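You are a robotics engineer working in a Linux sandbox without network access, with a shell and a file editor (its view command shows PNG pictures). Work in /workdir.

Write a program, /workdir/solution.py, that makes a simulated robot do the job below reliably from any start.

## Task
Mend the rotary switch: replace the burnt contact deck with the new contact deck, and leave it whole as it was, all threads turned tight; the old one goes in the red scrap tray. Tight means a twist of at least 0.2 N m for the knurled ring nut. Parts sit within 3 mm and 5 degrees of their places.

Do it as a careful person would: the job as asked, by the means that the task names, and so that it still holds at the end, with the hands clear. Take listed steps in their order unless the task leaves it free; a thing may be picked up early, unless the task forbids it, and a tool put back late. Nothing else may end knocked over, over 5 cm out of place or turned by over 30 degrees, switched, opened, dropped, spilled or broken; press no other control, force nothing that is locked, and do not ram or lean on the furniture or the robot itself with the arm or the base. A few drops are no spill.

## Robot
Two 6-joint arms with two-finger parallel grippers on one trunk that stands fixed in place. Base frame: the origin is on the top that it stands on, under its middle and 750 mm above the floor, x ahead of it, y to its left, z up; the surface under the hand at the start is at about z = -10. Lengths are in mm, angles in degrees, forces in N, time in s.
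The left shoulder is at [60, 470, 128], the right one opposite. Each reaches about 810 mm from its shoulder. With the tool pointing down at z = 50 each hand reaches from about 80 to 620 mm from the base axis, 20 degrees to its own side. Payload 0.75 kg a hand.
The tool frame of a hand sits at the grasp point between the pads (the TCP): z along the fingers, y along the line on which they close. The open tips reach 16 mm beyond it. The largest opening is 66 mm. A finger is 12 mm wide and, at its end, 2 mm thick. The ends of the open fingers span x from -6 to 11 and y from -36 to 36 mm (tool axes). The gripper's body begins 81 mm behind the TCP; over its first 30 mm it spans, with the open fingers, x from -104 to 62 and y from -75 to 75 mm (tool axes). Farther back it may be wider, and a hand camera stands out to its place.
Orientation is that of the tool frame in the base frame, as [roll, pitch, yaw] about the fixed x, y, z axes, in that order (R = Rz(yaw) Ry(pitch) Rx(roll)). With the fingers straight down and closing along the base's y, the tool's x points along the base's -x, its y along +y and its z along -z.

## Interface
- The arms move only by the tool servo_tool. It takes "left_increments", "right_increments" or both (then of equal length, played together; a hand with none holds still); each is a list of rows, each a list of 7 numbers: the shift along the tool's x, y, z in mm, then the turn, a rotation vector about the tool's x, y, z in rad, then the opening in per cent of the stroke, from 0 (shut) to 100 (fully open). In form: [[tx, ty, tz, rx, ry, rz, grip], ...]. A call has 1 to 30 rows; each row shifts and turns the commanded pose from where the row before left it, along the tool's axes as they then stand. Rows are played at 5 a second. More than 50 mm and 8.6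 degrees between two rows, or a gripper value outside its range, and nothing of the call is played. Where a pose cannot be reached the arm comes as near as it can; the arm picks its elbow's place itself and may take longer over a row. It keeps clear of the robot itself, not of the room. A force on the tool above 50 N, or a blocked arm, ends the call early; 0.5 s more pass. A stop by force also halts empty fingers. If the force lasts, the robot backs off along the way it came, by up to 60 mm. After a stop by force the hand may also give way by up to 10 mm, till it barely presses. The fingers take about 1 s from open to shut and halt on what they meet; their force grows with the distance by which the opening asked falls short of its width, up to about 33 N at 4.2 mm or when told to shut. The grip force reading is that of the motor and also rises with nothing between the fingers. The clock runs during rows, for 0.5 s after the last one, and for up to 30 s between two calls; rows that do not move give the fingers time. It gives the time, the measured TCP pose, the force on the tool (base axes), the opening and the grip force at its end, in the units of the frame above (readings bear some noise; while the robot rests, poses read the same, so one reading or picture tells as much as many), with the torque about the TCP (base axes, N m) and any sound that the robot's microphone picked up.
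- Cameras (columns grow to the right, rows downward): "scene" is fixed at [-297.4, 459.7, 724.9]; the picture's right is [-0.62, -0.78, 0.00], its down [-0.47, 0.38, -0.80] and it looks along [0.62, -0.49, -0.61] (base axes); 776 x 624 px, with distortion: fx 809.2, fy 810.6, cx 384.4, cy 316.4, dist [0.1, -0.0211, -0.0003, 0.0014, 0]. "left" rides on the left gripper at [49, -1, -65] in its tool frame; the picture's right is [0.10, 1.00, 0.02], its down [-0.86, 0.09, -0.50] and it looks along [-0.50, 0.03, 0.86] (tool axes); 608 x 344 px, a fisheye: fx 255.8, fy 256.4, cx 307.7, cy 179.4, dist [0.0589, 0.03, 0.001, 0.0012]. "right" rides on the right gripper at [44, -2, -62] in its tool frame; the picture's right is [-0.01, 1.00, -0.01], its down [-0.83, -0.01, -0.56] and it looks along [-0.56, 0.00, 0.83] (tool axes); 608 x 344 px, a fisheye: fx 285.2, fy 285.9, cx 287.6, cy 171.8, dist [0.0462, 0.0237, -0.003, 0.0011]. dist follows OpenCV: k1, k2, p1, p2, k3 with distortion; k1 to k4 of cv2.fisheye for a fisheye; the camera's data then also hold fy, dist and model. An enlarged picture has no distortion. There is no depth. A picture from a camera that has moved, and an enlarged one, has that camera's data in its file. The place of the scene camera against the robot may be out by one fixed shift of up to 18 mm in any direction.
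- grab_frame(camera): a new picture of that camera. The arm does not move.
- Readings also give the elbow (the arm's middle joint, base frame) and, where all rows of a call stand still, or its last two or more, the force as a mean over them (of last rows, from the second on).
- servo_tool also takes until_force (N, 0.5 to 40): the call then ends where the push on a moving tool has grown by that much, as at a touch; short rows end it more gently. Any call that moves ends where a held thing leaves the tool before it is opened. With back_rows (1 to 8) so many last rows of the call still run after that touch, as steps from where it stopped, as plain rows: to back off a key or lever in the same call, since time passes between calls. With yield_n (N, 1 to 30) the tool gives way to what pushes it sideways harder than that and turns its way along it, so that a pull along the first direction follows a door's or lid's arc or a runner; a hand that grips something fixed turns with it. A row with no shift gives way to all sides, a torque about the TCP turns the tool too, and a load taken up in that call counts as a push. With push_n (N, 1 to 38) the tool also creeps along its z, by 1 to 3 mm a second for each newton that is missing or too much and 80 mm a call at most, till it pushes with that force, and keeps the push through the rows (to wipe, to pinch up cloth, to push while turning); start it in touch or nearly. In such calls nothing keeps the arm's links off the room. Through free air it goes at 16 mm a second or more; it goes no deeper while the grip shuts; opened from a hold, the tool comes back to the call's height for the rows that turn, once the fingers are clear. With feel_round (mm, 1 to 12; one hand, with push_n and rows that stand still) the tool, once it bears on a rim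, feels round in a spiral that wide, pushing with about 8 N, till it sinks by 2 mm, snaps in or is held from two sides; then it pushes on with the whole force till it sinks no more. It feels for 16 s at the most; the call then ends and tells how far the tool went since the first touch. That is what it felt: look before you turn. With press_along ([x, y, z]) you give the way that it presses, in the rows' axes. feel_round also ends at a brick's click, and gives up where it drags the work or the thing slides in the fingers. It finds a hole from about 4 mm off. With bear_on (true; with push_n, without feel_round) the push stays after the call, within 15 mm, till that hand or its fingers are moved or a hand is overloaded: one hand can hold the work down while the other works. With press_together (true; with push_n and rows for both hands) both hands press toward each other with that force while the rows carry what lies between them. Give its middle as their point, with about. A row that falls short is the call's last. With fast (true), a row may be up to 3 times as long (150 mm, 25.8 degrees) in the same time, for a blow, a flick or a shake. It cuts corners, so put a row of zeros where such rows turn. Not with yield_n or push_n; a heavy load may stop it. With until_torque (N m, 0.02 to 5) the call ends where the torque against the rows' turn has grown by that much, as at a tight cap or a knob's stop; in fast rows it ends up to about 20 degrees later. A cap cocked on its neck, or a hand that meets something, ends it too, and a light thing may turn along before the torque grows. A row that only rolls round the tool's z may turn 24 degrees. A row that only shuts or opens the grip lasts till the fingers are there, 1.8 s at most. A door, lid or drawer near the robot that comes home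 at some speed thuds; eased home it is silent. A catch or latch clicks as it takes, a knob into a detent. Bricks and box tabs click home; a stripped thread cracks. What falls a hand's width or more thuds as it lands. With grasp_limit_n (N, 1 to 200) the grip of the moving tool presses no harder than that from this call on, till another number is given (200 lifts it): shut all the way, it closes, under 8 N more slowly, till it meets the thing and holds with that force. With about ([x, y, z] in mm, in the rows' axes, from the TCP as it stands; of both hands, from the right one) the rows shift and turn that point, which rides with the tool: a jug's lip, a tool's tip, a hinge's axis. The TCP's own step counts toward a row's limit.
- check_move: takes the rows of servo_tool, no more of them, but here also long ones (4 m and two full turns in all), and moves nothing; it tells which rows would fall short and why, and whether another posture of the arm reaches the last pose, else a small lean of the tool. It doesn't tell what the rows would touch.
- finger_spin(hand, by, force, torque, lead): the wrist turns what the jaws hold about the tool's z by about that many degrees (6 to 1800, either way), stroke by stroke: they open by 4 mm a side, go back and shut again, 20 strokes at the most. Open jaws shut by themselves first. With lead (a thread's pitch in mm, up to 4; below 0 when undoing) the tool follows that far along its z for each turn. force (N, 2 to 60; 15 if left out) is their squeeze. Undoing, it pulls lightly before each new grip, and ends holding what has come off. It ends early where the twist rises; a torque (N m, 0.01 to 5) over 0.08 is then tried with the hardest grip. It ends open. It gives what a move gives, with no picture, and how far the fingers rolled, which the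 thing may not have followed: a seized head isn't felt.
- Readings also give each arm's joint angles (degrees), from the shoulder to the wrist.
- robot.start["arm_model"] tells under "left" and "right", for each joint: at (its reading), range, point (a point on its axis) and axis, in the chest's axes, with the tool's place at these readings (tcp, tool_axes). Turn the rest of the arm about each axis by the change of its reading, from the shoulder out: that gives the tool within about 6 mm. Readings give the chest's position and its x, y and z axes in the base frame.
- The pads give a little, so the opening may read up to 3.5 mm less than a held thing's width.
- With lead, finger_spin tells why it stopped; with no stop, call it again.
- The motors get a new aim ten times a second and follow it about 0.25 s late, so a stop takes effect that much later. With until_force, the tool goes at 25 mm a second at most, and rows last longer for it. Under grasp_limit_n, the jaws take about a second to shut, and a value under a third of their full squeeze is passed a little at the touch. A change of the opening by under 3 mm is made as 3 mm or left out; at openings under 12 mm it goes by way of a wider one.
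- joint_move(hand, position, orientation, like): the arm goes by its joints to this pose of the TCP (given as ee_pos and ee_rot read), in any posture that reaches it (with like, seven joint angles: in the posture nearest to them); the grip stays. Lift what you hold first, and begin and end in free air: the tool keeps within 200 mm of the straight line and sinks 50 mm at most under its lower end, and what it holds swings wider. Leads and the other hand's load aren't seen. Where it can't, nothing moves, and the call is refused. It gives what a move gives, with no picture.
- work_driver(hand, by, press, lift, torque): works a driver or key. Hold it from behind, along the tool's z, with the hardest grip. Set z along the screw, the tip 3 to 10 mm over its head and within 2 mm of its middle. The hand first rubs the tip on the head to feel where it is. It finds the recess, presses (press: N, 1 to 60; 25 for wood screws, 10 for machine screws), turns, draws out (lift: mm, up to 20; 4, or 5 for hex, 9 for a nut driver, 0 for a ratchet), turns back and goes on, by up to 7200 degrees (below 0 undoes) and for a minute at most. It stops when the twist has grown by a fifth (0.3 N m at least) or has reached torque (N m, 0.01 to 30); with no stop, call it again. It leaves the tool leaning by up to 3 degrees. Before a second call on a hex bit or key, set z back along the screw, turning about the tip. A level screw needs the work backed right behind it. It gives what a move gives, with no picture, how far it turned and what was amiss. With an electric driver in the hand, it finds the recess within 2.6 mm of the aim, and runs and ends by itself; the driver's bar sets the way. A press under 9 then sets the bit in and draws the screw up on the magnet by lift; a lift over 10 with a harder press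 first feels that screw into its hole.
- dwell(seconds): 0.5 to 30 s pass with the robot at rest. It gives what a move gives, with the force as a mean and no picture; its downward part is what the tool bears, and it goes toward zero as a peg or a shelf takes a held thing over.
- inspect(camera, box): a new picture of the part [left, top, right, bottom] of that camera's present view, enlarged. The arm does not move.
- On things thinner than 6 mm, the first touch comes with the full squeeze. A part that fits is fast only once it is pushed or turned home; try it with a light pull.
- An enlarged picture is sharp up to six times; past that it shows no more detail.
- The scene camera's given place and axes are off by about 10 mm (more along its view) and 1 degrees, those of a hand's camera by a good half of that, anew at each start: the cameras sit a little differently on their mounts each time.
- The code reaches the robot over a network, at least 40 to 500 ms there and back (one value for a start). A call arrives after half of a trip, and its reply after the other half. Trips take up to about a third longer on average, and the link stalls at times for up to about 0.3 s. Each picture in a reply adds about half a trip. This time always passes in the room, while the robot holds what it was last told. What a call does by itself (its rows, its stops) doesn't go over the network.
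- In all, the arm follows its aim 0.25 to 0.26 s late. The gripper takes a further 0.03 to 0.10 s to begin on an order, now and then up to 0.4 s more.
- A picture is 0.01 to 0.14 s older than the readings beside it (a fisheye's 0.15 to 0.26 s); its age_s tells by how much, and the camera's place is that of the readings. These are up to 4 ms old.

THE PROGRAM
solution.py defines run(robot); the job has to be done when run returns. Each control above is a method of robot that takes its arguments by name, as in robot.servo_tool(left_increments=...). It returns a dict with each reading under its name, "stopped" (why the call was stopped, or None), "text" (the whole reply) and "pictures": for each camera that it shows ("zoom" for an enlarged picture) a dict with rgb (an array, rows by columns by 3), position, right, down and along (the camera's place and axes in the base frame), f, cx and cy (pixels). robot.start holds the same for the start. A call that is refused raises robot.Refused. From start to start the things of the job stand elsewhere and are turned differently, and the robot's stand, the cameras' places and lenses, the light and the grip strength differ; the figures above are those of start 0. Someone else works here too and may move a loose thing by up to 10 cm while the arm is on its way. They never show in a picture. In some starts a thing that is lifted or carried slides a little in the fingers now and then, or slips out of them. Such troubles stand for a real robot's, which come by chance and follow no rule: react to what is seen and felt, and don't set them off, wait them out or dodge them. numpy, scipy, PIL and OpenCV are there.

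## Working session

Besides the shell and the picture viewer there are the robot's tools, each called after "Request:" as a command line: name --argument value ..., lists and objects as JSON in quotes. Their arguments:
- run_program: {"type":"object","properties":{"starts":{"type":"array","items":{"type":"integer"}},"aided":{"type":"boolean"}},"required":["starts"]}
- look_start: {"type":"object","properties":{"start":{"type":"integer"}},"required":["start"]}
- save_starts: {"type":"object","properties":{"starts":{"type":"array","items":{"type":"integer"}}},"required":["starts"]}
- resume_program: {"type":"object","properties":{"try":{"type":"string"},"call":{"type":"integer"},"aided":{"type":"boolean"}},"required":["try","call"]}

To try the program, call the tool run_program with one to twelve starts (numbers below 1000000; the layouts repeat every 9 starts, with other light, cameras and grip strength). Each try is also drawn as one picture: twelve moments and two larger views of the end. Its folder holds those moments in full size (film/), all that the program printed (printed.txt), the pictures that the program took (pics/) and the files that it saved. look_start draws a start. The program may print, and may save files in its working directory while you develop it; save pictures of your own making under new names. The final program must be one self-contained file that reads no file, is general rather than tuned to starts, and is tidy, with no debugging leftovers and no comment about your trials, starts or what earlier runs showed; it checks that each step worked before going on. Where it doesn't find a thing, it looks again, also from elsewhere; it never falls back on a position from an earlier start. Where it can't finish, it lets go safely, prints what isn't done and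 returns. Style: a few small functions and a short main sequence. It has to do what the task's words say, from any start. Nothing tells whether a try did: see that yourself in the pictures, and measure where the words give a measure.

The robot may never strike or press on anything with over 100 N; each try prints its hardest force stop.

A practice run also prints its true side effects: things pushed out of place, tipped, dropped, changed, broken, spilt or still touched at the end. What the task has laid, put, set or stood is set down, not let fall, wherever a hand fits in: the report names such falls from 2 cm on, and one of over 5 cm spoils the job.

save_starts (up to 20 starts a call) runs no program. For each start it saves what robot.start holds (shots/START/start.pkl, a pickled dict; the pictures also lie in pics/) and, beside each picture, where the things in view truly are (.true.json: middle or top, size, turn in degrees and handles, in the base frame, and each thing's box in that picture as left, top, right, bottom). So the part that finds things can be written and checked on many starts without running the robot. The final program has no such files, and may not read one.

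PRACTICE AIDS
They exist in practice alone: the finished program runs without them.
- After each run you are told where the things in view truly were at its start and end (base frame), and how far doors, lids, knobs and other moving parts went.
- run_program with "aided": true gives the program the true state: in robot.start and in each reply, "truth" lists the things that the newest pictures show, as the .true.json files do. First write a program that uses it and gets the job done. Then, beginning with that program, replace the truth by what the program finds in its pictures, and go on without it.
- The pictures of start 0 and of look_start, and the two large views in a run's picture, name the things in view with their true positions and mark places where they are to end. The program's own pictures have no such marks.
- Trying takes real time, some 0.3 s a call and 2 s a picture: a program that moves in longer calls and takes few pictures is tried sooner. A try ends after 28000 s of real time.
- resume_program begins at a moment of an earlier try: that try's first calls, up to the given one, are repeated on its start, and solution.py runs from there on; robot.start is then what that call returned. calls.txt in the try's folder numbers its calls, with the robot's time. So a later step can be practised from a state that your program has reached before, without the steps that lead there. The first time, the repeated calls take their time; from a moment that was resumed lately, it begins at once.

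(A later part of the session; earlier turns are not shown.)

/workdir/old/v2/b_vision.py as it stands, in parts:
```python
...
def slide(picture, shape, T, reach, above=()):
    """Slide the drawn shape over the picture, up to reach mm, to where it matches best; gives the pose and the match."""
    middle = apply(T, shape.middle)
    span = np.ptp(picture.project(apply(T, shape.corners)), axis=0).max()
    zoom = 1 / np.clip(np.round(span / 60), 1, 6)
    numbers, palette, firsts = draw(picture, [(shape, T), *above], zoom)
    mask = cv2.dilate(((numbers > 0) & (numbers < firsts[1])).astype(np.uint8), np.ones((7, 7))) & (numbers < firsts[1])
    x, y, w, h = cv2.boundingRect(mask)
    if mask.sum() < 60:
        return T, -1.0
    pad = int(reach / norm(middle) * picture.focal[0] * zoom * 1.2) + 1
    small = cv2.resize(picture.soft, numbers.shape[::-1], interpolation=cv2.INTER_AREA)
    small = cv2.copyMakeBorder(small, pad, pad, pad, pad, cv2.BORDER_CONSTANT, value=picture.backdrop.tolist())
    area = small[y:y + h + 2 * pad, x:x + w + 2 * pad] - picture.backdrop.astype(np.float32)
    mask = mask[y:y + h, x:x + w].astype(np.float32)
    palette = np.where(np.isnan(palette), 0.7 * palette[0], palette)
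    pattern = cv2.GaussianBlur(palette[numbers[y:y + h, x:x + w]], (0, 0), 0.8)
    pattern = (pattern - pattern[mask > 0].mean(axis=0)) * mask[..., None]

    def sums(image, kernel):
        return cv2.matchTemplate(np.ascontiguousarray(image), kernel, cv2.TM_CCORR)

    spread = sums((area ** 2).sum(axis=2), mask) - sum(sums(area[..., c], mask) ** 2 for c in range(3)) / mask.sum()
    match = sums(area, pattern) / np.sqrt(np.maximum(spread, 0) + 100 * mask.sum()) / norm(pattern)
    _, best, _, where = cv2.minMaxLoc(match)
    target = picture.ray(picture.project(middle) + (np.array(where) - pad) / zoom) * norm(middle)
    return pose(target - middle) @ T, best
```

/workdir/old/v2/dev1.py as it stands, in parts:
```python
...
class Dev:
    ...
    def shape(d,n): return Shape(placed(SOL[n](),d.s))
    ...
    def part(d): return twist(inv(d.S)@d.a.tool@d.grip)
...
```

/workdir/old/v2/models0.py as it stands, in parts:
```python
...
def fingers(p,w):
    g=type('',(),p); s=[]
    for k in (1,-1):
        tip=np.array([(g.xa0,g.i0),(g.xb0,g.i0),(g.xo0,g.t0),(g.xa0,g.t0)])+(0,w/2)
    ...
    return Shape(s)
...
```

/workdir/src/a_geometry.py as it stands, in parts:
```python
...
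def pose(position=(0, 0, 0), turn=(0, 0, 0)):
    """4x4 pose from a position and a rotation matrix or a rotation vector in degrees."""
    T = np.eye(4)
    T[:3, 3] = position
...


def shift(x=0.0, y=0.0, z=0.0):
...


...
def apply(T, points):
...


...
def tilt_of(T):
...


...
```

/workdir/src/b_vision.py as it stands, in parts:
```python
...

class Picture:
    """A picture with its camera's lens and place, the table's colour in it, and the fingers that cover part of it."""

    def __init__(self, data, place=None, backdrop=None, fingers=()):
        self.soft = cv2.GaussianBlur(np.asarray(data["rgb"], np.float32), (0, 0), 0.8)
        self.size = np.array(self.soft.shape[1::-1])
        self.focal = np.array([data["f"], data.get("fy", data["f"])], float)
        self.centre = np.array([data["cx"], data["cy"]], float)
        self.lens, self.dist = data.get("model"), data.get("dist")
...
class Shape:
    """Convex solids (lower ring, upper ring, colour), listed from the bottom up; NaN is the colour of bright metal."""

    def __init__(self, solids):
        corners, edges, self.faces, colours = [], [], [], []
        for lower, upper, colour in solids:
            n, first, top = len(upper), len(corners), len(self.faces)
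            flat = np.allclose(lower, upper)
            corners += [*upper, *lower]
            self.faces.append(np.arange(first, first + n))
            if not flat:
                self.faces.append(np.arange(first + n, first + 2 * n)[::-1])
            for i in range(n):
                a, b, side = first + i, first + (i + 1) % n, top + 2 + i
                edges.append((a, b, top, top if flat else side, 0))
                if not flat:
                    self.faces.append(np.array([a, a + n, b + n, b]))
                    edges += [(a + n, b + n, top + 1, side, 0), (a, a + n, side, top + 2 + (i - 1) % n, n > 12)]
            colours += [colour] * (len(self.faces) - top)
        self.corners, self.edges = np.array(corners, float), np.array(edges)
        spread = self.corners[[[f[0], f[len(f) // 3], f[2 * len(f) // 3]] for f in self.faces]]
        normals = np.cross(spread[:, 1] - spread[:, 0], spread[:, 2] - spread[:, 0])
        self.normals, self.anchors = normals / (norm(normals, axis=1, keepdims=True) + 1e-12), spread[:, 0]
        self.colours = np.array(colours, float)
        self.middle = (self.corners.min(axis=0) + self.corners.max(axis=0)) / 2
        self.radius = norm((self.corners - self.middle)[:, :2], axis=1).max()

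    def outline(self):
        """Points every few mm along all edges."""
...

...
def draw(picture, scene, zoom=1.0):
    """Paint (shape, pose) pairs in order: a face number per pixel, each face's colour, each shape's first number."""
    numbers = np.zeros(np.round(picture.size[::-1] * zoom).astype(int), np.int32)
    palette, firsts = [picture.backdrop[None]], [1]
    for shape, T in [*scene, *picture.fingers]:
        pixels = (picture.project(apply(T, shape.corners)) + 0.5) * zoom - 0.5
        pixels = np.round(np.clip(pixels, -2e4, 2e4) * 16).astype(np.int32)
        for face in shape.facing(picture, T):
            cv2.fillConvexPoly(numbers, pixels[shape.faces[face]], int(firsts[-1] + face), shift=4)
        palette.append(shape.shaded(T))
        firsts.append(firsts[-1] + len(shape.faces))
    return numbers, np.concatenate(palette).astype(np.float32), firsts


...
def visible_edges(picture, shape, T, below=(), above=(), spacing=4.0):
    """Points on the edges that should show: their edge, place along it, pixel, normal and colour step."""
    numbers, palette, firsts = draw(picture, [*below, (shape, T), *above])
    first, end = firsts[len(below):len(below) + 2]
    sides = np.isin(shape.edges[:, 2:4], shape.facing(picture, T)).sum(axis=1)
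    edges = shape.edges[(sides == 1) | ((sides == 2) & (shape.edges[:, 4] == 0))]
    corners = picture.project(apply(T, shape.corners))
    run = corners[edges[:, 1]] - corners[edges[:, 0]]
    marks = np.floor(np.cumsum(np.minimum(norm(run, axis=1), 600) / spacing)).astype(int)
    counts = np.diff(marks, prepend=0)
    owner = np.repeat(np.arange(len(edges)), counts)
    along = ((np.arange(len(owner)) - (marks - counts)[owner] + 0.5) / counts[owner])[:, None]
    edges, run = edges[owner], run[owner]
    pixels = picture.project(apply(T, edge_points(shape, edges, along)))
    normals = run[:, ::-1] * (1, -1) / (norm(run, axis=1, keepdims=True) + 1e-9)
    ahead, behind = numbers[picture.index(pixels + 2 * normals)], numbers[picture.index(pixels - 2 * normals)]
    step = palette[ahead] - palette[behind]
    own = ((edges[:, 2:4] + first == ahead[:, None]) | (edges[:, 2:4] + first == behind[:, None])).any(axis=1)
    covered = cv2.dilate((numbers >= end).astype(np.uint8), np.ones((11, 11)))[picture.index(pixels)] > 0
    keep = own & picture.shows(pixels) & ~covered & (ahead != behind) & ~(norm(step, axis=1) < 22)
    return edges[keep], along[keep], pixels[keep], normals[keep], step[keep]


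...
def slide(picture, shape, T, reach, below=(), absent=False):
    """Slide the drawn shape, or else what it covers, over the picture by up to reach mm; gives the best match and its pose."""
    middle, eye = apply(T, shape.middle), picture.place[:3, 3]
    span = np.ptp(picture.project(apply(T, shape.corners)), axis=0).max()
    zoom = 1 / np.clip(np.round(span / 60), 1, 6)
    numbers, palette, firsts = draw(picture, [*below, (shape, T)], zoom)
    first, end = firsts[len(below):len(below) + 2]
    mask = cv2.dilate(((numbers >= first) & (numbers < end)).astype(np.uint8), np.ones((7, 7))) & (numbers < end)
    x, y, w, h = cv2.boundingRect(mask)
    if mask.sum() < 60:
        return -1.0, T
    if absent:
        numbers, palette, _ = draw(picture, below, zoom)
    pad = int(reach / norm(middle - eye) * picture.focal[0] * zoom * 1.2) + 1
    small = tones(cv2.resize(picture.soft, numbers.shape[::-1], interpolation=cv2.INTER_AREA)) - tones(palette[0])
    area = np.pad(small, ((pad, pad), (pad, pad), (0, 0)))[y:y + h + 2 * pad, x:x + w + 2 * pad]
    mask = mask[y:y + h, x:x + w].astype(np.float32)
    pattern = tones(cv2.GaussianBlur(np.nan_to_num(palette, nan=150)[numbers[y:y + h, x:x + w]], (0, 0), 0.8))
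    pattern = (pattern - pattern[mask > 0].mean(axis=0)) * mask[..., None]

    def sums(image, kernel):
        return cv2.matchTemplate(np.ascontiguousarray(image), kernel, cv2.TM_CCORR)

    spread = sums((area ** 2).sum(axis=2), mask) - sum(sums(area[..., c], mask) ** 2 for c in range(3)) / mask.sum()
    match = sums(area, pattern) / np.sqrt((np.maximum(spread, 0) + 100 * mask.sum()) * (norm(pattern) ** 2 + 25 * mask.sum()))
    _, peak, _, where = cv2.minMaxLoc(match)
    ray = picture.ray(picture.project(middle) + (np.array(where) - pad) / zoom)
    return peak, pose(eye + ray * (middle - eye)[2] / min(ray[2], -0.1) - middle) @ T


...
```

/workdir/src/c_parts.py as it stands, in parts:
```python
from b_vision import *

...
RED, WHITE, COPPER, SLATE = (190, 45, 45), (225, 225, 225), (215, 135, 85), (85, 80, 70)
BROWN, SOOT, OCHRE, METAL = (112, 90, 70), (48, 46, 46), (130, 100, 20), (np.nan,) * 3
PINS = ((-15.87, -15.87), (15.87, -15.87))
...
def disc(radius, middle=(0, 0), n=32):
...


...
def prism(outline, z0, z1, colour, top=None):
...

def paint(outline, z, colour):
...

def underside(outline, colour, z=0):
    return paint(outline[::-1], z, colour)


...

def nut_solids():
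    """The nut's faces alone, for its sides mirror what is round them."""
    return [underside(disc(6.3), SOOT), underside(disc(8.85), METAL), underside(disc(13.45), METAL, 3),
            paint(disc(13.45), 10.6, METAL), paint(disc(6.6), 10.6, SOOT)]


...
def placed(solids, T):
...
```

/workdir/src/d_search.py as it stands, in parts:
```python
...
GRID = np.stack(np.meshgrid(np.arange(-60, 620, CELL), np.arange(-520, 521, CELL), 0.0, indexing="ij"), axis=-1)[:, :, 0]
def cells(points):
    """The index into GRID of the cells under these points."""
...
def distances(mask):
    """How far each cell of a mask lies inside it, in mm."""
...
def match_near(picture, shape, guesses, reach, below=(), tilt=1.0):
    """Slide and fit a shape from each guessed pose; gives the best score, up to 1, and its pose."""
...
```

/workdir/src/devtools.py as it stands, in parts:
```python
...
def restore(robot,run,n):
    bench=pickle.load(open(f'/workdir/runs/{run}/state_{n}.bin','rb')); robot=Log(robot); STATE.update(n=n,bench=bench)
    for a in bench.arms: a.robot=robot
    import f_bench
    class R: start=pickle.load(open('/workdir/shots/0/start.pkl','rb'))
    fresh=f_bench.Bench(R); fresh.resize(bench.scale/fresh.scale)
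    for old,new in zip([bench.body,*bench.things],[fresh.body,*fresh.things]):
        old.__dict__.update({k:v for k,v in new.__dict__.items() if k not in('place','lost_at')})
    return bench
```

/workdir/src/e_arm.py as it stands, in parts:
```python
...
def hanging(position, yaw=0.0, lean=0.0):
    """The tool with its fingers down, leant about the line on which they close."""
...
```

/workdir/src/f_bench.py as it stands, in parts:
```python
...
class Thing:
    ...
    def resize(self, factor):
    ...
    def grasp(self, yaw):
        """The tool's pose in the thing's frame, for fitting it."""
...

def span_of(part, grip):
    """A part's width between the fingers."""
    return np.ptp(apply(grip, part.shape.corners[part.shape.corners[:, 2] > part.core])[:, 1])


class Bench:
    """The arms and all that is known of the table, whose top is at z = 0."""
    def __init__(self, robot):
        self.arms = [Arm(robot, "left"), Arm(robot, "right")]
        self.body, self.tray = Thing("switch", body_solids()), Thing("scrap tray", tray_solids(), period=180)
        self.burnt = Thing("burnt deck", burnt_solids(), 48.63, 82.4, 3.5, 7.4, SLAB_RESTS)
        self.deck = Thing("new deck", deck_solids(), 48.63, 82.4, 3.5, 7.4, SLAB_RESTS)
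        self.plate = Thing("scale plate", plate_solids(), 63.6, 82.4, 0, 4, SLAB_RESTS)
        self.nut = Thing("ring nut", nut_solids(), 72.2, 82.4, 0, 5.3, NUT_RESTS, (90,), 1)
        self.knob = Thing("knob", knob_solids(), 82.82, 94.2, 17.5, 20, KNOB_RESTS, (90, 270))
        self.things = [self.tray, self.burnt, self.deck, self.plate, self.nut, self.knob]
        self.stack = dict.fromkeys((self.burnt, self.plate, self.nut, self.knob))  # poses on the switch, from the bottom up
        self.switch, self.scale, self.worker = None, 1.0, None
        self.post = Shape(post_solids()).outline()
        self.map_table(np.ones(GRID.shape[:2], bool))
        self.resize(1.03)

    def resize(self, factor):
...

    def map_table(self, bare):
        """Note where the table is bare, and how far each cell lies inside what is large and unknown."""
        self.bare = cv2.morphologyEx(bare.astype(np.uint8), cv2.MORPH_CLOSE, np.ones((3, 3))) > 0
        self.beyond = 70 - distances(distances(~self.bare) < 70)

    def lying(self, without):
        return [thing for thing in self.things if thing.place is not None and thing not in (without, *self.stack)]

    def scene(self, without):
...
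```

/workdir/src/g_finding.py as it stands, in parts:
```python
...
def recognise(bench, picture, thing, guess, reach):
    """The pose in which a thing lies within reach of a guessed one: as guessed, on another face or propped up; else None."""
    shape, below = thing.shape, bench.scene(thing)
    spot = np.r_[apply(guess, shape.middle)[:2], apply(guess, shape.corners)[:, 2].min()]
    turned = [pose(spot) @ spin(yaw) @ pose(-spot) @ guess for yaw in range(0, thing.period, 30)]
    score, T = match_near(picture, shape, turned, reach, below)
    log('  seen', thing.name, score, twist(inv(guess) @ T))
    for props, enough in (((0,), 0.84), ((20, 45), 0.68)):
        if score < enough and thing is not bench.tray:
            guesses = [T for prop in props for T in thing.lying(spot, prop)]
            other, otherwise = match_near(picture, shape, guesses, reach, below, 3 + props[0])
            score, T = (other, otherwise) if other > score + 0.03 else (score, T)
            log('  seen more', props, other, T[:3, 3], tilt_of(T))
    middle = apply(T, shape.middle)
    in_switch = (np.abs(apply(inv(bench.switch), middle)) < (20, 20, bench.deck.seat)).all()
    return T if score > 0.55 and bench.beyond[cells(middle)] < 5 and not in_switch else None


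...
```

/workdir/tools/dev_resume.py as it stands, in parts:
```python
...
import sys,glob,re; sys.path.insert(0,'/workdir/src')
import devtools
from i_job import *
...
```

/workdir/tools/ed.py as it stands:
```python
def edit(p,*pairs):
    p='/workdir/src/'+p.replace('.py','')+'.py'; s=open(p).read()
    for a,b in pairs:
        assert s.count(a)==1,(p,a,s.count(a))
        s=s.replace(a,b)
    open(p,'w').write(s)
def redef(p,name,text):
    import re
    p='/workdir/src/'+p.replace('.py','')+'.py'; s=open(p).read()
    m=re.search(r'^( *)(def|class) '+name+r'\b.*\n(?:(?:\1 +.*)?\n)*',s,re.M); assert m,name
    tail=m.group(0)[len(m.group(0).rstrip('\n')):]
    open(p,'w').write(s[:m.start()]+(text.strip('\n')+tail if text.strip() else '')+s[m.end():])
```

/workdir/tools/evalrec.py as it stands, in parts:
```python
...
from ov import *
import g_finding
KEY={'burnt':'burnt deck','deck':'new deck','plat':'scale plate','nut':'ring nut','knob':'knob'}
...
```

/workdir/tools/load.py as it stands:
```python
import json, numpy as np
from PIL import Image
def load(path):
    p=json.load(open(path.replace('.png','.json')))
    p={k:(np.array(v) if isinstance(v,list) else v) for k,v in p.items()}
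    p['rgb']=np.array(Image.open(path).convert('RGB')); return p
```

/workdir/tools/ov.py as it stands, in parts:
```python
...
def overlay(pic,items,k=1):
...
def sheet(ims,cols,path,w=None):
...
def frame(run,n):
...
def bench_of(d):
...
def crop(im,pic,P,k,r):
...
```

View /tmp/a.png

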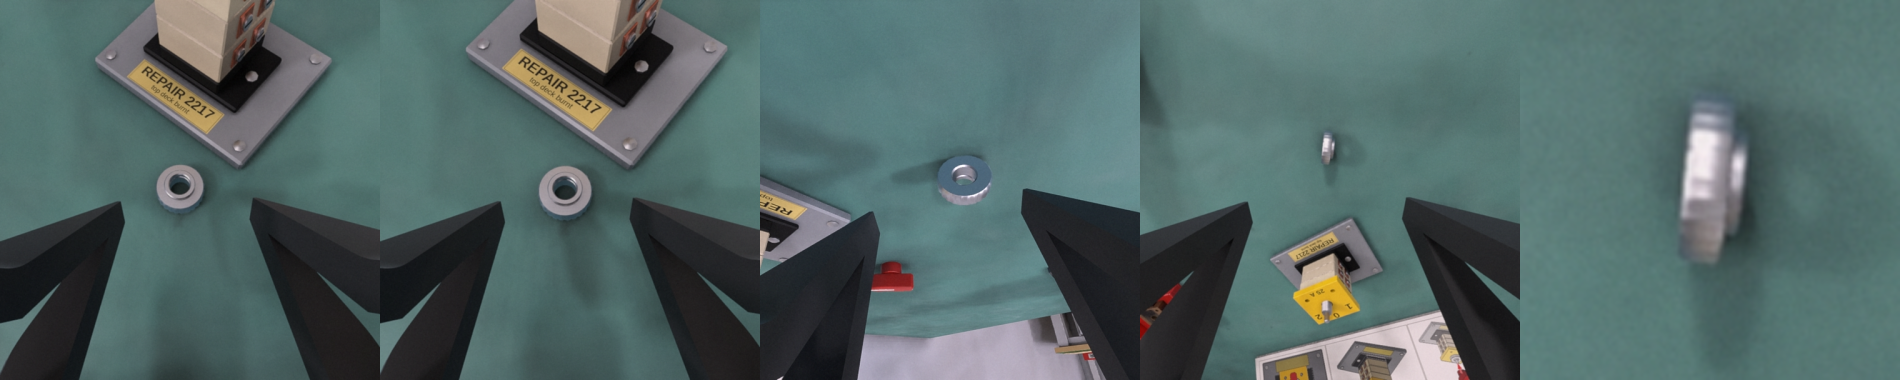

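```bash
cd /workdir && cat > /tmp/c.py <<'E'
import sys; sys.path.insert(0,'/workdir/tools')
from ov import *
ims=[]
runs=sorted(glob.glob('/workdir/runs/029_*'))[:9]
for kind in range(2):
  for r in runs:
    r=r.split('/')[-1]; n=0; hit=None
    for l in open(f'/workdir/runs/{r}/log.txt'):
        if l.startswith('      #'): n=int(l.split()[0][1:])
        if l.startswith(('  seen ring nut','  spindle ring nut','  seated ring nut')[kind:1+2*kind]): hit=n
    d=frame(r,hit); im=cv2.imread(d['png'])[...,::-1]
    P=d['places']['ring nut'][:3,3]+(0,0,5) if kind==0 else d['S'][:3,3]+(0,0,78)
    ims.append(cv2.resize(crop(im,d['pic'],P,1,60),(200,200),interpolation=cv2.INTER_CUBIC))
sheet(ims,9,'/tmp/a.png')
E
python /tmp/c.py
```

```text
Traceback (most recent call last):
  File "/tmp/c.py", line 11, in <module>
    d=frame(r,hit); im=cv2.imread(d['png'])[...,::-1]
  File "/workdir/tools/ov.py", line 27, in frame
    a,b=frames(run)[n]; d=pickle.load(open(a,'rb')); data=dict(d['meta'],rgb=cv2.imread(b)[...,::-1])
        ~~~~~~~~~~~^^^
KeyError: None
```

View /tmp/a.png

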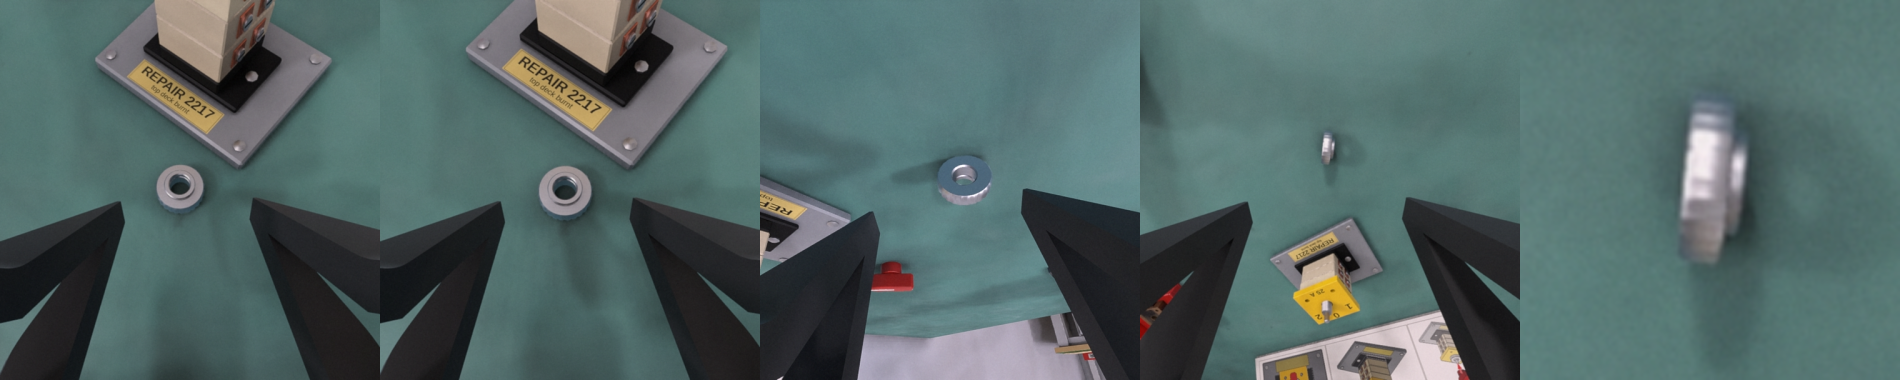

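```bash
cd /workdir && grep -h "ring nut" runs/029_start27/log.txt | cut -c1-80; sed -i "s/'  seated ring nut')/'  seat ring nut','  on ring nut','  seated ring nut')/; s/\[kind:1+2\*kind\]/[kind:1+5*kind]/" /tmp/c.py; python /tmp/c.py
```

```text
STEP take_off ring nut
  spindle ring nut 0.86 [-0.07 -0.83  7.55  0.19  0.02 -0.03]
pick left ring nut 90 [ 301.8   106.61   81.54    0.25   -0.02 -142.14]
  held ring nut 0.94 moved [-0.06  2.36 -2.73 -0.49  0.    0.  ] in tool [-0.21 
put_down left ring nut [ 280.  232.    0.   -0.   -0. -140.]
  held ring nut 0.92 moved [ 0.   -0.19  0.21 -0.34  0.02  0.  ] in tool [-0.02 
STEP screw_on ring nut
pick left ring nut 90 [ 278.18  234.17   -0.77    0.02   -0.04 -139.36]
  look_at ring nut 0.82 [ 0.51  0.14 -0.47 -0.13  0.17  0.63]
  look_at ring nut 0.78 [ 0.13 -0.05  0.35 -0.12  0.02 -0.14]
  held ring nut 0.96 moved [ 0.   -0.59  0.4  -0.08  0.08 -0.  ] in tool [ 2.61 
  held ring nut 0.95 moved [-0.   -0.16  0.28 -0.16  0.09 -0.  ] in tool [ 2.77 
  held ring nut 0.92 moved [-0.04  0.16 -0.22  0.13  0.1  -0.  ] in tool [ 2.61 
  spindle ring nut 0.77 [ 0.75 -0.84  7.75  0.23  0.11 -0.13]
  spindle ring nut 0.92 [ 0.43  0.07  0.96 -0.11  0.06  0.2 ]Traceback (most recent call last):
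  File "/tmp/c.py", line 11, in <module>
    d=frame(r,hit); im=cv2.imread(d['png'])[...,::-1]
  File "/workdir/tools/ov.py", line 27, in frame
    a,b=frames(run)[n]; d=pickle.load(open(a,'rb')); data=dict(d['meta'],rgb=cv2.imread(b)[...,::-1])
        ~~~~~~~~~~~^^^
KeyError: None
```

```bash
cd /workdir && sed -i "s/'  seen ring nut'/'  look_at ring nut'/" /tmp/c.py; python /tmp/c.py && echo ok
```

```text
Traceback (most recent call last):
  File "/tmp/c.py", line 12, in <module>
    P=d['places']['ring nut'][:3,3]+(0,0,5) if kind==0 else d['S'][:3,3]+(0,0,78)
      ~~~~~~~~~~~~~~~~~~~~~~~^^^^^^
TypeError: 'NoneType' object is not subscriptable
```

View /tmp/a.png

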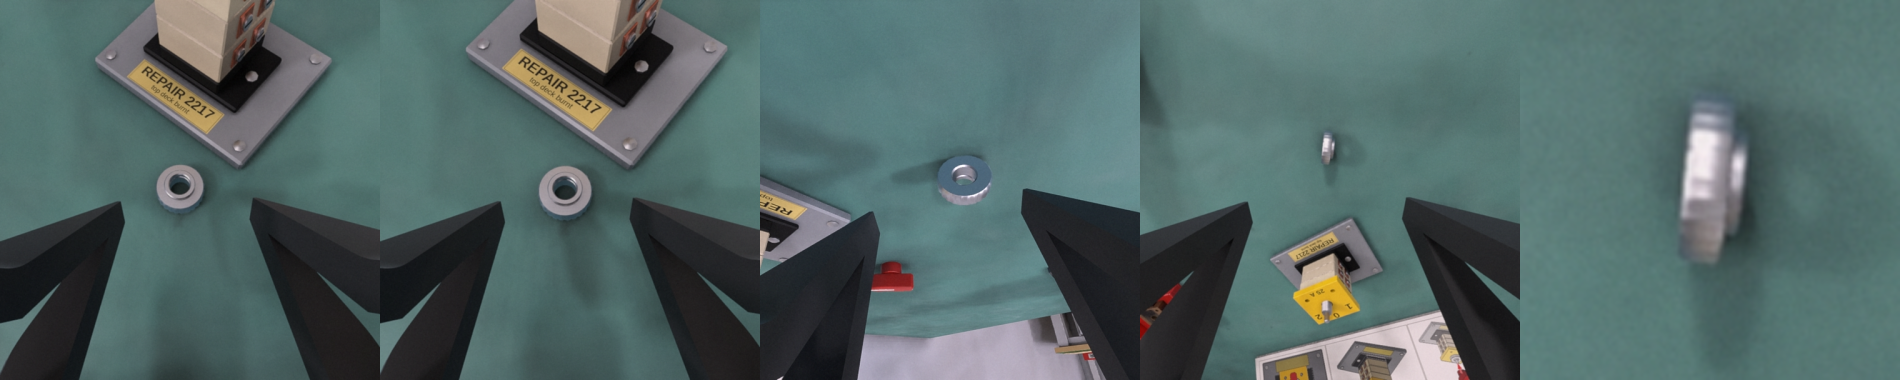

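```bash
cd /workdir && sed -i "s/P=d\['places'\]\['ring nut'\]\[:3,3\]+(0,0,5)/P=apply(d['tool'],(2,0,35))/" /tmp/c.py; python /tmp/c.py && echo ok
```

```text
ok
```

View /tmp/a.png

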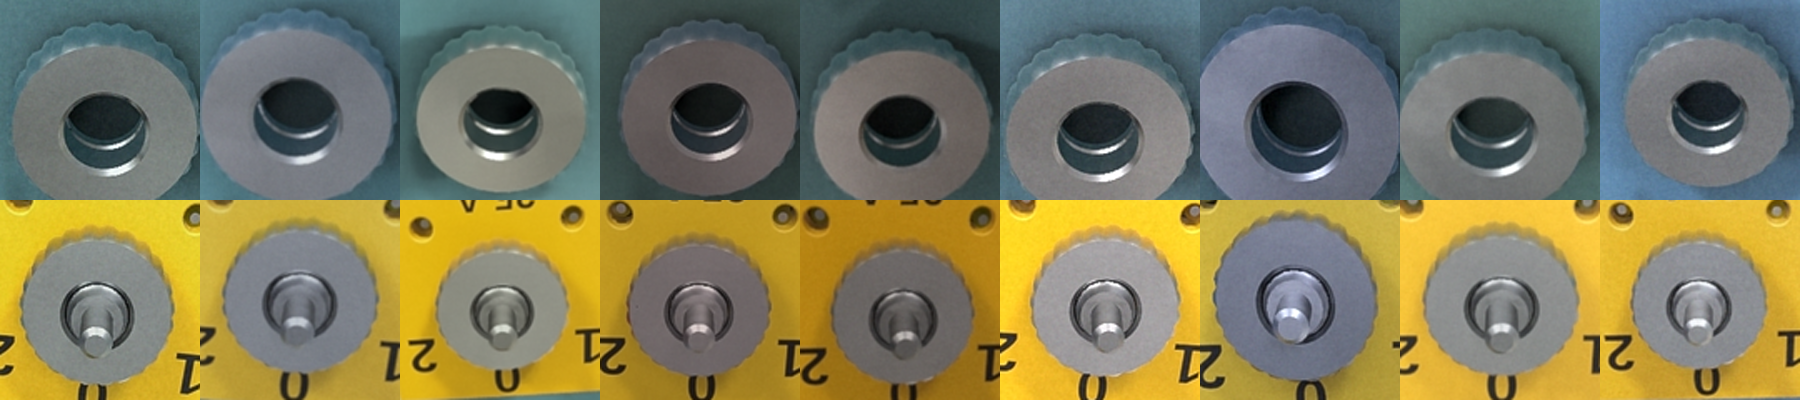

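```bash
cd /workdir && cp -r src old/v6 && cat > /tmp/e.py <<'E'
import sys; sys.path.insert(0,'/workdir/tools')
from ed import *
edit('b_vision',('listed from the bottom up; NaN is the colour of bright metal.','listed from the bottom up.'),
('''        self.colours = np.array(colours, float)
''','''        self.colours, self.shiny = np.array(colours, float), METAL in colours
'''),
('class Picture:','METAL = (155, 155, 155)\n\n\nclass Picture:'),
('shape.shaded(T)','shape.shaded(picture, T)'),
('step = palette[ahead] - palette[behind]','step = (palette[ahead] - palette[behind]) * (np.nan if shape.shiny else 1)'),
('pixel, normal and colour step.','pixel, normal and colour step (NaN: any).'),
('np.nan_to_num(palette, nan=150)[numbers','palette[numbers'))
redef('b_vision','facing','''
    def aspect(self, picture, T):
        """Which faces are turned to the camera, and which of them mirror the table."""
        towards = apply(inv(T), picture.place[:3, 3]) - self.anchors
        height = (towards * self.normals).sum(axis=1)
        return height > 0, self.shiny & ((2 * height[:, None] * self.normals - towards) @ T[2, :3] < 0)

    def facing(self, picture, T):
        """The faces that show, from the back to the front."""
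        turned, mirroring = self.aspect(picture, T)
        order = 1 if apply(inv(T), picture.place[:3, 3])[2] > self.middle[2] else -1
        return np.flatnonzero(turned & ~(mirroring & (np.abs(self.normals[:, 2]) < 0.5)))[::order]
''')
redef('b_vision','shaded','''
    def shaded(self, picture, T):
        lit = self.colours * (0.68 + 0.32 * np.abs(self.normals @ T[2, :3]))[:, None]
        return np.where(self.aspect(picture, T)[1][:, None], picture.backdrop * (0.85, 0.85, 0.95), lit)
''')
edit('c_parts',('BROWN, SOOT, OCHRE, METAL = (112, 90, 70), (48, 46, 46), (130, 100, 20), (np.nan,) * 3','BROWN, SOOT, OCHRE = (112, 90, 70), (48, 46, 46), (130, 100, 20)'),
('def underside(outline, colour, z=0):\n    return paint(outline[::-1], z, colour)','def underside(outline, colour):\n    return paint(outline[::-1], 0, colour)'))
redef('c_parts','nut_solids','''
def nut_solids():
    return [underside(disc(6.3), SOOT), prism(disc(8.85), 0, 3, METAL), prism(disc(13.45), 3, 10.6, METAL),
            paint(disc(6.6), 10.6, SOOT)]
''')
redef('f_bench','span_of','''
def span_of(part, grip):
    """A part's width between the fingers."""
    _, y, z = apply(grip, part.outline).T
    return np.ptp(y[z < max(TIP[2, 3], z.min() + 5)])
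''')
redef('f_bench','map_table','''
    def map_table(self, bare):
        """Note where the table is bare, and how far each cell lies inside what is large and unknown."""
        self.bare = cv2.morphologyEx(bare.astype(np.uint8), cv2.MORPH_CLOSE, np.ones((3, 3))) > 0
        spread = np.where(norm(GRID - self.switch[:3, 3], axis=-1) < 100, 70, 105)
        large = ~self.bare & (distances(distances(~self.bare) < 70) < spread)
        self.beyond = distances(large) - distances(~large)
''')
edit('f_bench',('self.switch, self.scale, self.worker = None, 1.0, None','self.switch, self.scale, self.worker = pose(), 1.0, None'))
edit('devtools',('''if k not in('place','lost_at')})\n''','''if k not in('place','lost_at')})\n    bench.map_table(bench.bare)\n'''))
E
python /tmp/e.py; cat > /tmp/c.py <<'E'
import sys; sys.path.insert(0,'/workdir/tools')
from ov import *
b=Bench(FakeRobot); b.resize(1/b.scale)
for p in b.things[2:]:
    print(p.name,[round(span_of(p,inv(p.grasp(y))),1) for y in p.yaws], round(span_of(p,pose()),1))
    for yaw in (0,90):
        print('  ',yaw,[round(span_of(p,inv(hanging((0,0,p.core),yaw,l)@shift(z=2)@inv(TIP))),1).item() for l in LEANS])
E
python /tmp/c.py; python tools/evalrec.py 033_46:735:nut 033_46:755:nut 033_46:614:nut:118:28 033_46:633:nut:120:28 032_46:306:nut 033_46:763:nut:457:-112 032_46:229:nut:230:100 032_46:274:nut:300:80 2>&1 | tail
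```

```text
new deck [np.float64(44.6), np.float64(44.6)] 44.6
   0 [44.6, 44.6, 44.6, 44.6, 44.6, 44.6, 44.6, 44.6, 44.6, 44.6, 44.6, 44.6, 44.6, 44.6, 44.6, 44.6]
   90 [50.0, 50.0, 50.0, 50.0, 50.0, 50.0, 50.0, 50.0, 50.0, 50.0, 50.0, 50.0, 50.0, 50.0, 50.0, 50.0]
scale plate [np.float64(54.0), np.float64(54.0)] 54.0
   0 [54.0, 54.0, 54.0, 54.0, 54.0, 54.0, 54.0, 54.0, 54.0, 54.0, 54.0, 54.0, 54.0, 54.0, 54.0, 54.0]
   90 [54.0, 54.0, 54.0, 54.0, 54.0, 54.0, 54.0, 54.0, 54.0, 54.0, 54.0, 54.0, 54.0, 54.0, 54.0, 54.0]
ring nut [np.float64(26.7)] 26.5
   0 [26.5, 26.5, 26.5, 26.5, 26.5, 26.5, 26.5, 26.5, 26.5, 26.5, 26.5, 26.5, 26.5, 26.5, 26.5, 26.5]
   90 [26.7, 26.7, 26.7, 26.7, 26.7, 26.7, 26.7, 26.7, 26.7, 26.7, 26.7, 26.7, 26.7, 26.7, 26.7, 26.7]
knob [np.float64(12.4), np.float64(12.4)] 44.3
   0 [44.3, 44.3, 44.3, 44.3, 44.3, 44.3, 44.3, 44.3, 44.3, 44.3, 44.3, 44.3, 44.3, 44.3, 44.3, 44.3]
   90 [12.4, 12.4, 16.9, 17.9, 20.1, 20.1, 20.1, 20.1, 20.1, 12.4, 16.9, 19.4, 20.1, 20.1, 20.1, 20.1]
033_46:735:nut true tilt 90.0 [0.28 0.69] (92, array([3.48, 3.03])) 2.8
033_46:755:nut true tilt 90.0 [0.27 0.74] (90, array([-5.39,  1.49])) 2.9
033_46:614:nut:118:28 true tilt 180.0 [0.73 0.76] (0, array([-1.49, -0.85])) 2.9
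033_46:633:nut:120:28 true tilt 180.0 [0.75 0.75] (0, array([ 2.49, -0.13])) 1.7
032_46:306:nut true tilt 180.0 [0.6  0.77] (178, array([5.03, 0.35])) 2.5
033_46:763:nut:457:-112 true tilt 90.0 [0.31 0.52 0.49] None 13.5
032_46:229:nut:230:100 true tilt 180.0 [-0.35  0.26  0.09] None 12.3
032_46:274:nut:300:80 true tilt 180.0 [0.03 0.7 ] None 2.3
```

View /tmp/a.png

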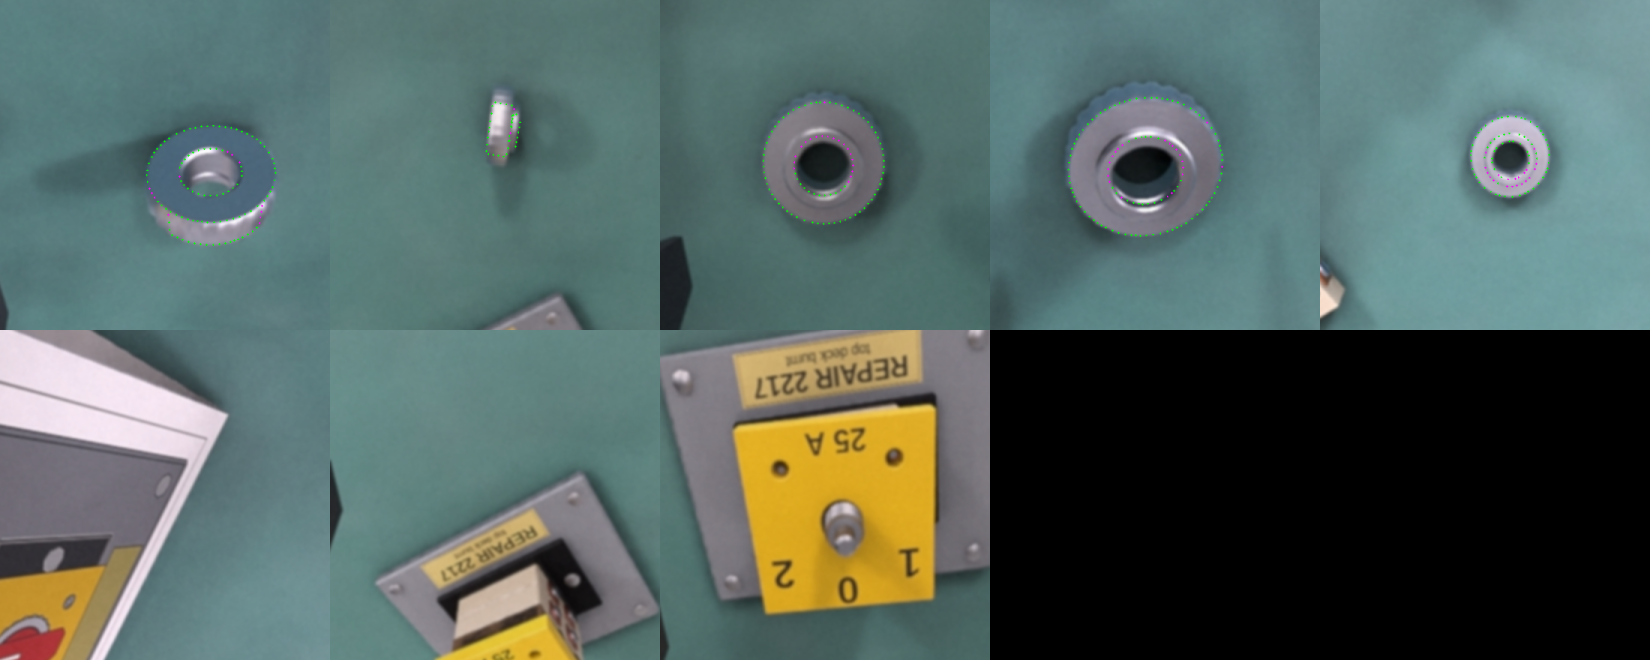

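```bash
cd /workdir && cat > /tmp/c.py <<'E'
import sys; sys.path.insert(0,'/workdir/tools')
from ov import *
import itertools
data=[]
for n in (614,628,633,652,657,683,688,705):
    d=frame('033_start46',n); b=bench_of(d); P=d['places']['ring nut']
    if P is None: P=d['tool']@d['grip']; d['pic'].fingers=[]
    if tilt_of(P)<90: P=P@shift(z=10.6)@pose(turn=(180,0,0))
    s,T=match_near(d['pic'],b.nut.shape,[P],30,(),3); data.append((d,T,b.scale))
def model(rh,rc,h,s):
    return Shape(placed([underside(disc(rh), SOOT), prism(disc(rc), 0, h, METAL), prism(disc(13.45), h, 10.6, METAL),paint(disc(6.6), 10.6, SOOT)],np.diag([s,s,s,1])))
res=[]
for rh,rc,h in itertools.product((5.7,6,6.3,6.6,6.9),(8.55,8.85,9.15),(2.2,2.6,3,3.4)):
    sh=[fit(d['pic'],model(rh,rc,h,s),T,(5,5,4,1,1,1))[0] for d,T,s in data]
    res.append((np.mean(sh),rh,rc,h,np.round(sh,2)))
for r in sorted(res,key=lambda r:-r[0])[:6]: print(r)
_,rh,rc,h,_=max(res,key=lambda r:r[0])
ims=[]
for d,T,s in data:
    m=model(rh,rc,h,s); T=fit(d['pic'],m,T,(5,5,4,1,1,1))[1]
    ims.append(crop(overlay(d['pic'],[(m,T)],3),d['pic'],T[:3,3],3,200))
sheet(ims,4,'/tmp/a.png')
E
python /tmp/c.py
```

```text
(np.float64(0.7086233692573527), 6.3, 8.55, 2.2, array([0.9 , 0.87, 0.79, 0.1 , 0.07, 0.98, 1.  , 0.96]))
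(np.float64(0.7035334742257469), 6, 8.55, 2.6, array([0.88, 0.93, 0.84, 0.07, 0.08, 0.97, 0.97, 0.89]))
(np.float64(0.6990325441959411), 6.3, 9.15, 2.2, array([0.81, 0.87, 0.76, 0.1 , 0.1 , 0.98, 0.99, 0.99]))
(np.float64(0.6935157966944732), 6, 9.15, 2.6, array([0.85, 0.9 , 0.82, 0.09, 0.1 , 0.94, 0.96, 0.89]))
(np.float64(0.6931512141870546), 6, 8.55, 2.2, array([0.9 , 0.93, 0.86, 0.08, 0.09, 0.92, 0.94, 0.83]))
(np.float64(0.688068775209451), 6.3, 8.55, 2.6, array([0.86, 0.85, 0.76, 0.1 , 0.07, 0.93, 0.96, 0.98]))
```

View /tmp/a.png

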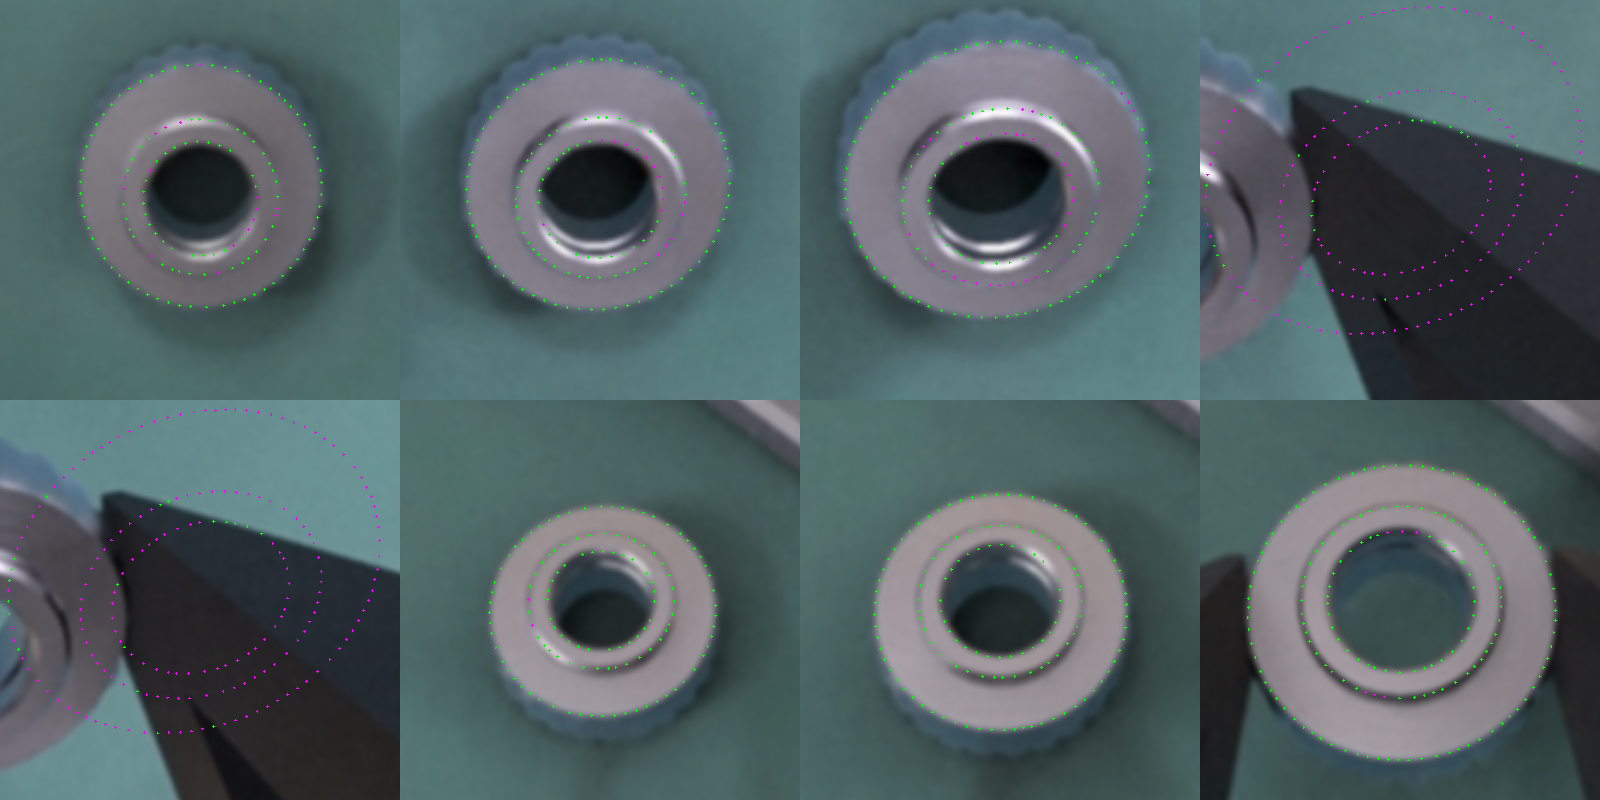

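```bash
cd /workdir && cat > /tmp/e.py <<'E'
import sys; sys.path.insert(0,'/workdir/tools')
from ed import *
edit('c_parts',('underside(disc(6.3), SOOT), prism(disc(8.85), 0, 3, METAL), prism(disc(13.45), 3, 10.6, METAL)','underside(disc(6.1), SOOT), prism(disc(8.55), 0, 2.4, METAL), prism(disc(13.45), 2.4, 10.6, METAL)'))
edit('g_finding',('''    in_switch = (np.abs(apply(inv(bench.switch), middle)) < (20, 20, bench.deck.seat)).all()
    return T if score > 0.55 and bench.beyond[cells(middle)] < 5 and not in_switch else None
''','''    sight = apply(inv(bench.switch), np.linspace(middle, picture.place[:3, 3]))
    hidden = middle[2] < bench.deck.seat and (np.abs(sight) < (15, 15, bench.knob.entry)).all(axis=1).any()
    return T if score > 0.55 and bench.beyond[cells(middle)] < 5 and not hidden else None
'''))
E
python /tmp/e.py; python tools/evalrec.py 033_46:735:nut 033_46:755:nut 033_46:614:nut:118:28 033_46:628:nut:120:28 033_46:633:nut:120:28 032_46:306:nut 032_46:274:nut:300:80 2>&1 | tail
cat > /tmp/c.py <<'E'
import sys; sys.path.insert(0,'/workdir/tools')
from ov import *
import g_finding
for r in sorted(glob.glob('/workdir/runs/029_*')):
    r=r.split('/')[-1]; n=0; out=[]
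    for l in open(f'/workdir/runs/{r}/log.txt'):
        if l.startswith('      #'): n=int(l.split()[0][1:])
        if l.startswith('  look_at ring nut'):
            d=frame(r,n); b=bench_of(d); L=[]; g_finding.log=lambda *w:L.append(round(float(w[2]),2))
            if b.nut.place is None: continue
            T=recognise(b,d['pic'],b.nut,b.nut.place,40); out.append((l.split()[3],L,None if T is None else round(tilt_of(T))))
    print(r,out)
E
python /tmp/c.py
```

```text
033_46:735:nut true tilt 90.0 [0.29 0.69] (91, array([3.91, 3.97])) 2.5
033_46:755:nut true tilt 90.0 [0.27 0.73] (89, array([-5.44,  1.17])) 2.4
033_46:614:nut:118:28 true tilt 180.0 [0.74 0.82] (179, array([-1.57, -0.77])) 2.8
033_46:628:nut:120:28 true tilt 180.0 [0.71 0.83] (177, array([3.07, 0.42])) 1.6
033_46:633:nut:120:28 true tilt 180.0 [0.75 0.77] (0, array([ 2.59, -0.01])) 1.6
032_46:306:nut true tilt 180.0 [0.62 0.84] (178, array([5.01, 0.36])) 2.5
032_46:274:nut:300:80 true tilt 180.0 [0.02 0.7 ] None 2.3
029_start27 []
029_start28 []
029_start29 []
029_start30 []
029_start31 []
029_start32 []
029_start33 []
029_start34 []
029_start35 []
029_start36 []
029_start37 []
029_start38 []
```

Request:
resume_program --try "032_start46" --call 598 --aided true

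```text
start 46: the program ran to its end; ended at 1996 s after 558 calls; force stops 0; side effects: none; picture: runs/035_start46/film.png
truly, at the start (base frame, mm): new contact deck middle [185.0, -53.0, 2.0], turned -48.0 degrees; scale plate middle [296.0, 90.0, 61.0], turned -84.0 degrees; knurled ring nut middle [296.0, 90.0, 72.0], turned -5.0 degrees; pointer knob middle [297.0, 90.0, 90.0], turned -84.0 degrees; burnt contact deck middle [296.0, 90.0, 50.0], turned -84.0 degrees; red scrap tray top [277.0, -198.0, -2.0], turned -100.0 degrees; red scrap tray middle [277.0, -198.0, 6.0], turned -100.0 degrees; switch leaflet middle [552.0, 61.0, 122.0], turned -89.0 degrees
truly, at the end (base frame, mm): new contact deck middle [296.0, 89.0, 50.0], turned -85.0 degrees; scale plate middle [296.0, 90.0, 61.0], turned -84.0 degrees; knurled ring nut middle [296.0, 90.0, 71.0], turned -61.0 degrees; pointer knob middle [289.0, 229.0, 7.0], turned -136.0 degrees; burnt contact deck middle [276.0, -200.0, 5.0], turned 170.0 degrees; red scrap tray top [277.0, -198.0, -2.0], turned -100.0 degrees; red scrap tray middle [277.0, -198.0, 6.0], turned -100.0 degrees; switch leaflet middle [552.0, 61.0, 122.0], turned -89.0 degrees
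resuming 032_start46 598
```

Request:
resume_program --try "032_start49" --call 719 --aided true

```text
start 49: the program ran to its end; ended at 1550 s after 447 calls; force stops 0; side effects: none; picture: runs/036_start49/film.png
truly, at the start (base frame, mm): new contact deck middle [176.0, -25.0, 2.0], turned -53.0 degrees; scale plate middle [240.0, 93.0, 66.0], turned -76.0 degrees; knurled ring nut middle [240.0, 93.0, 77.0], turned 163.0 degrees; pointer knob middle [240.0, 94.0, 97.0], turned -76.0 degrees; burnt contact deck middle [240.0, 93.0, 54.0], turned -76.0 degrees; red scrap tray top [369.0, -160.0, -2.0], turned -91.0 degrees; switch leaflet middle [440.0, 226.0, 132.0], turned -71.0 degrees; red scrap tray middle [369.0, -160.0, 5.0], turned -91.0 degrees
truly, at the end (base frame, mm): new contact deck middle [239.0, 94.0, 54.0], turned -77.0 degrees; scale plate middle [239.0, 94.0, 66.0], turned -76.0 degrees; knurled ring nut middle [240.0, 93.0, 76.0], turned -62.0 degrees; pointer knob middle [240.0, 94.0, 97.0], turned -76.0 degrees; burnt contact deck middle [365.0, -171.0, 6.0], turned 177.0 degrees; red scrap tray top [369.0, -160.0, -2.0], turned -91.0 degrees; switch leaflet middle [440.0, 226.0, 132.0], turned -71.0 degrees; red scrap tray middle [369.0, -160.0, 5.0], turned -91.0 degrees
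resuming 032_start49 719
```

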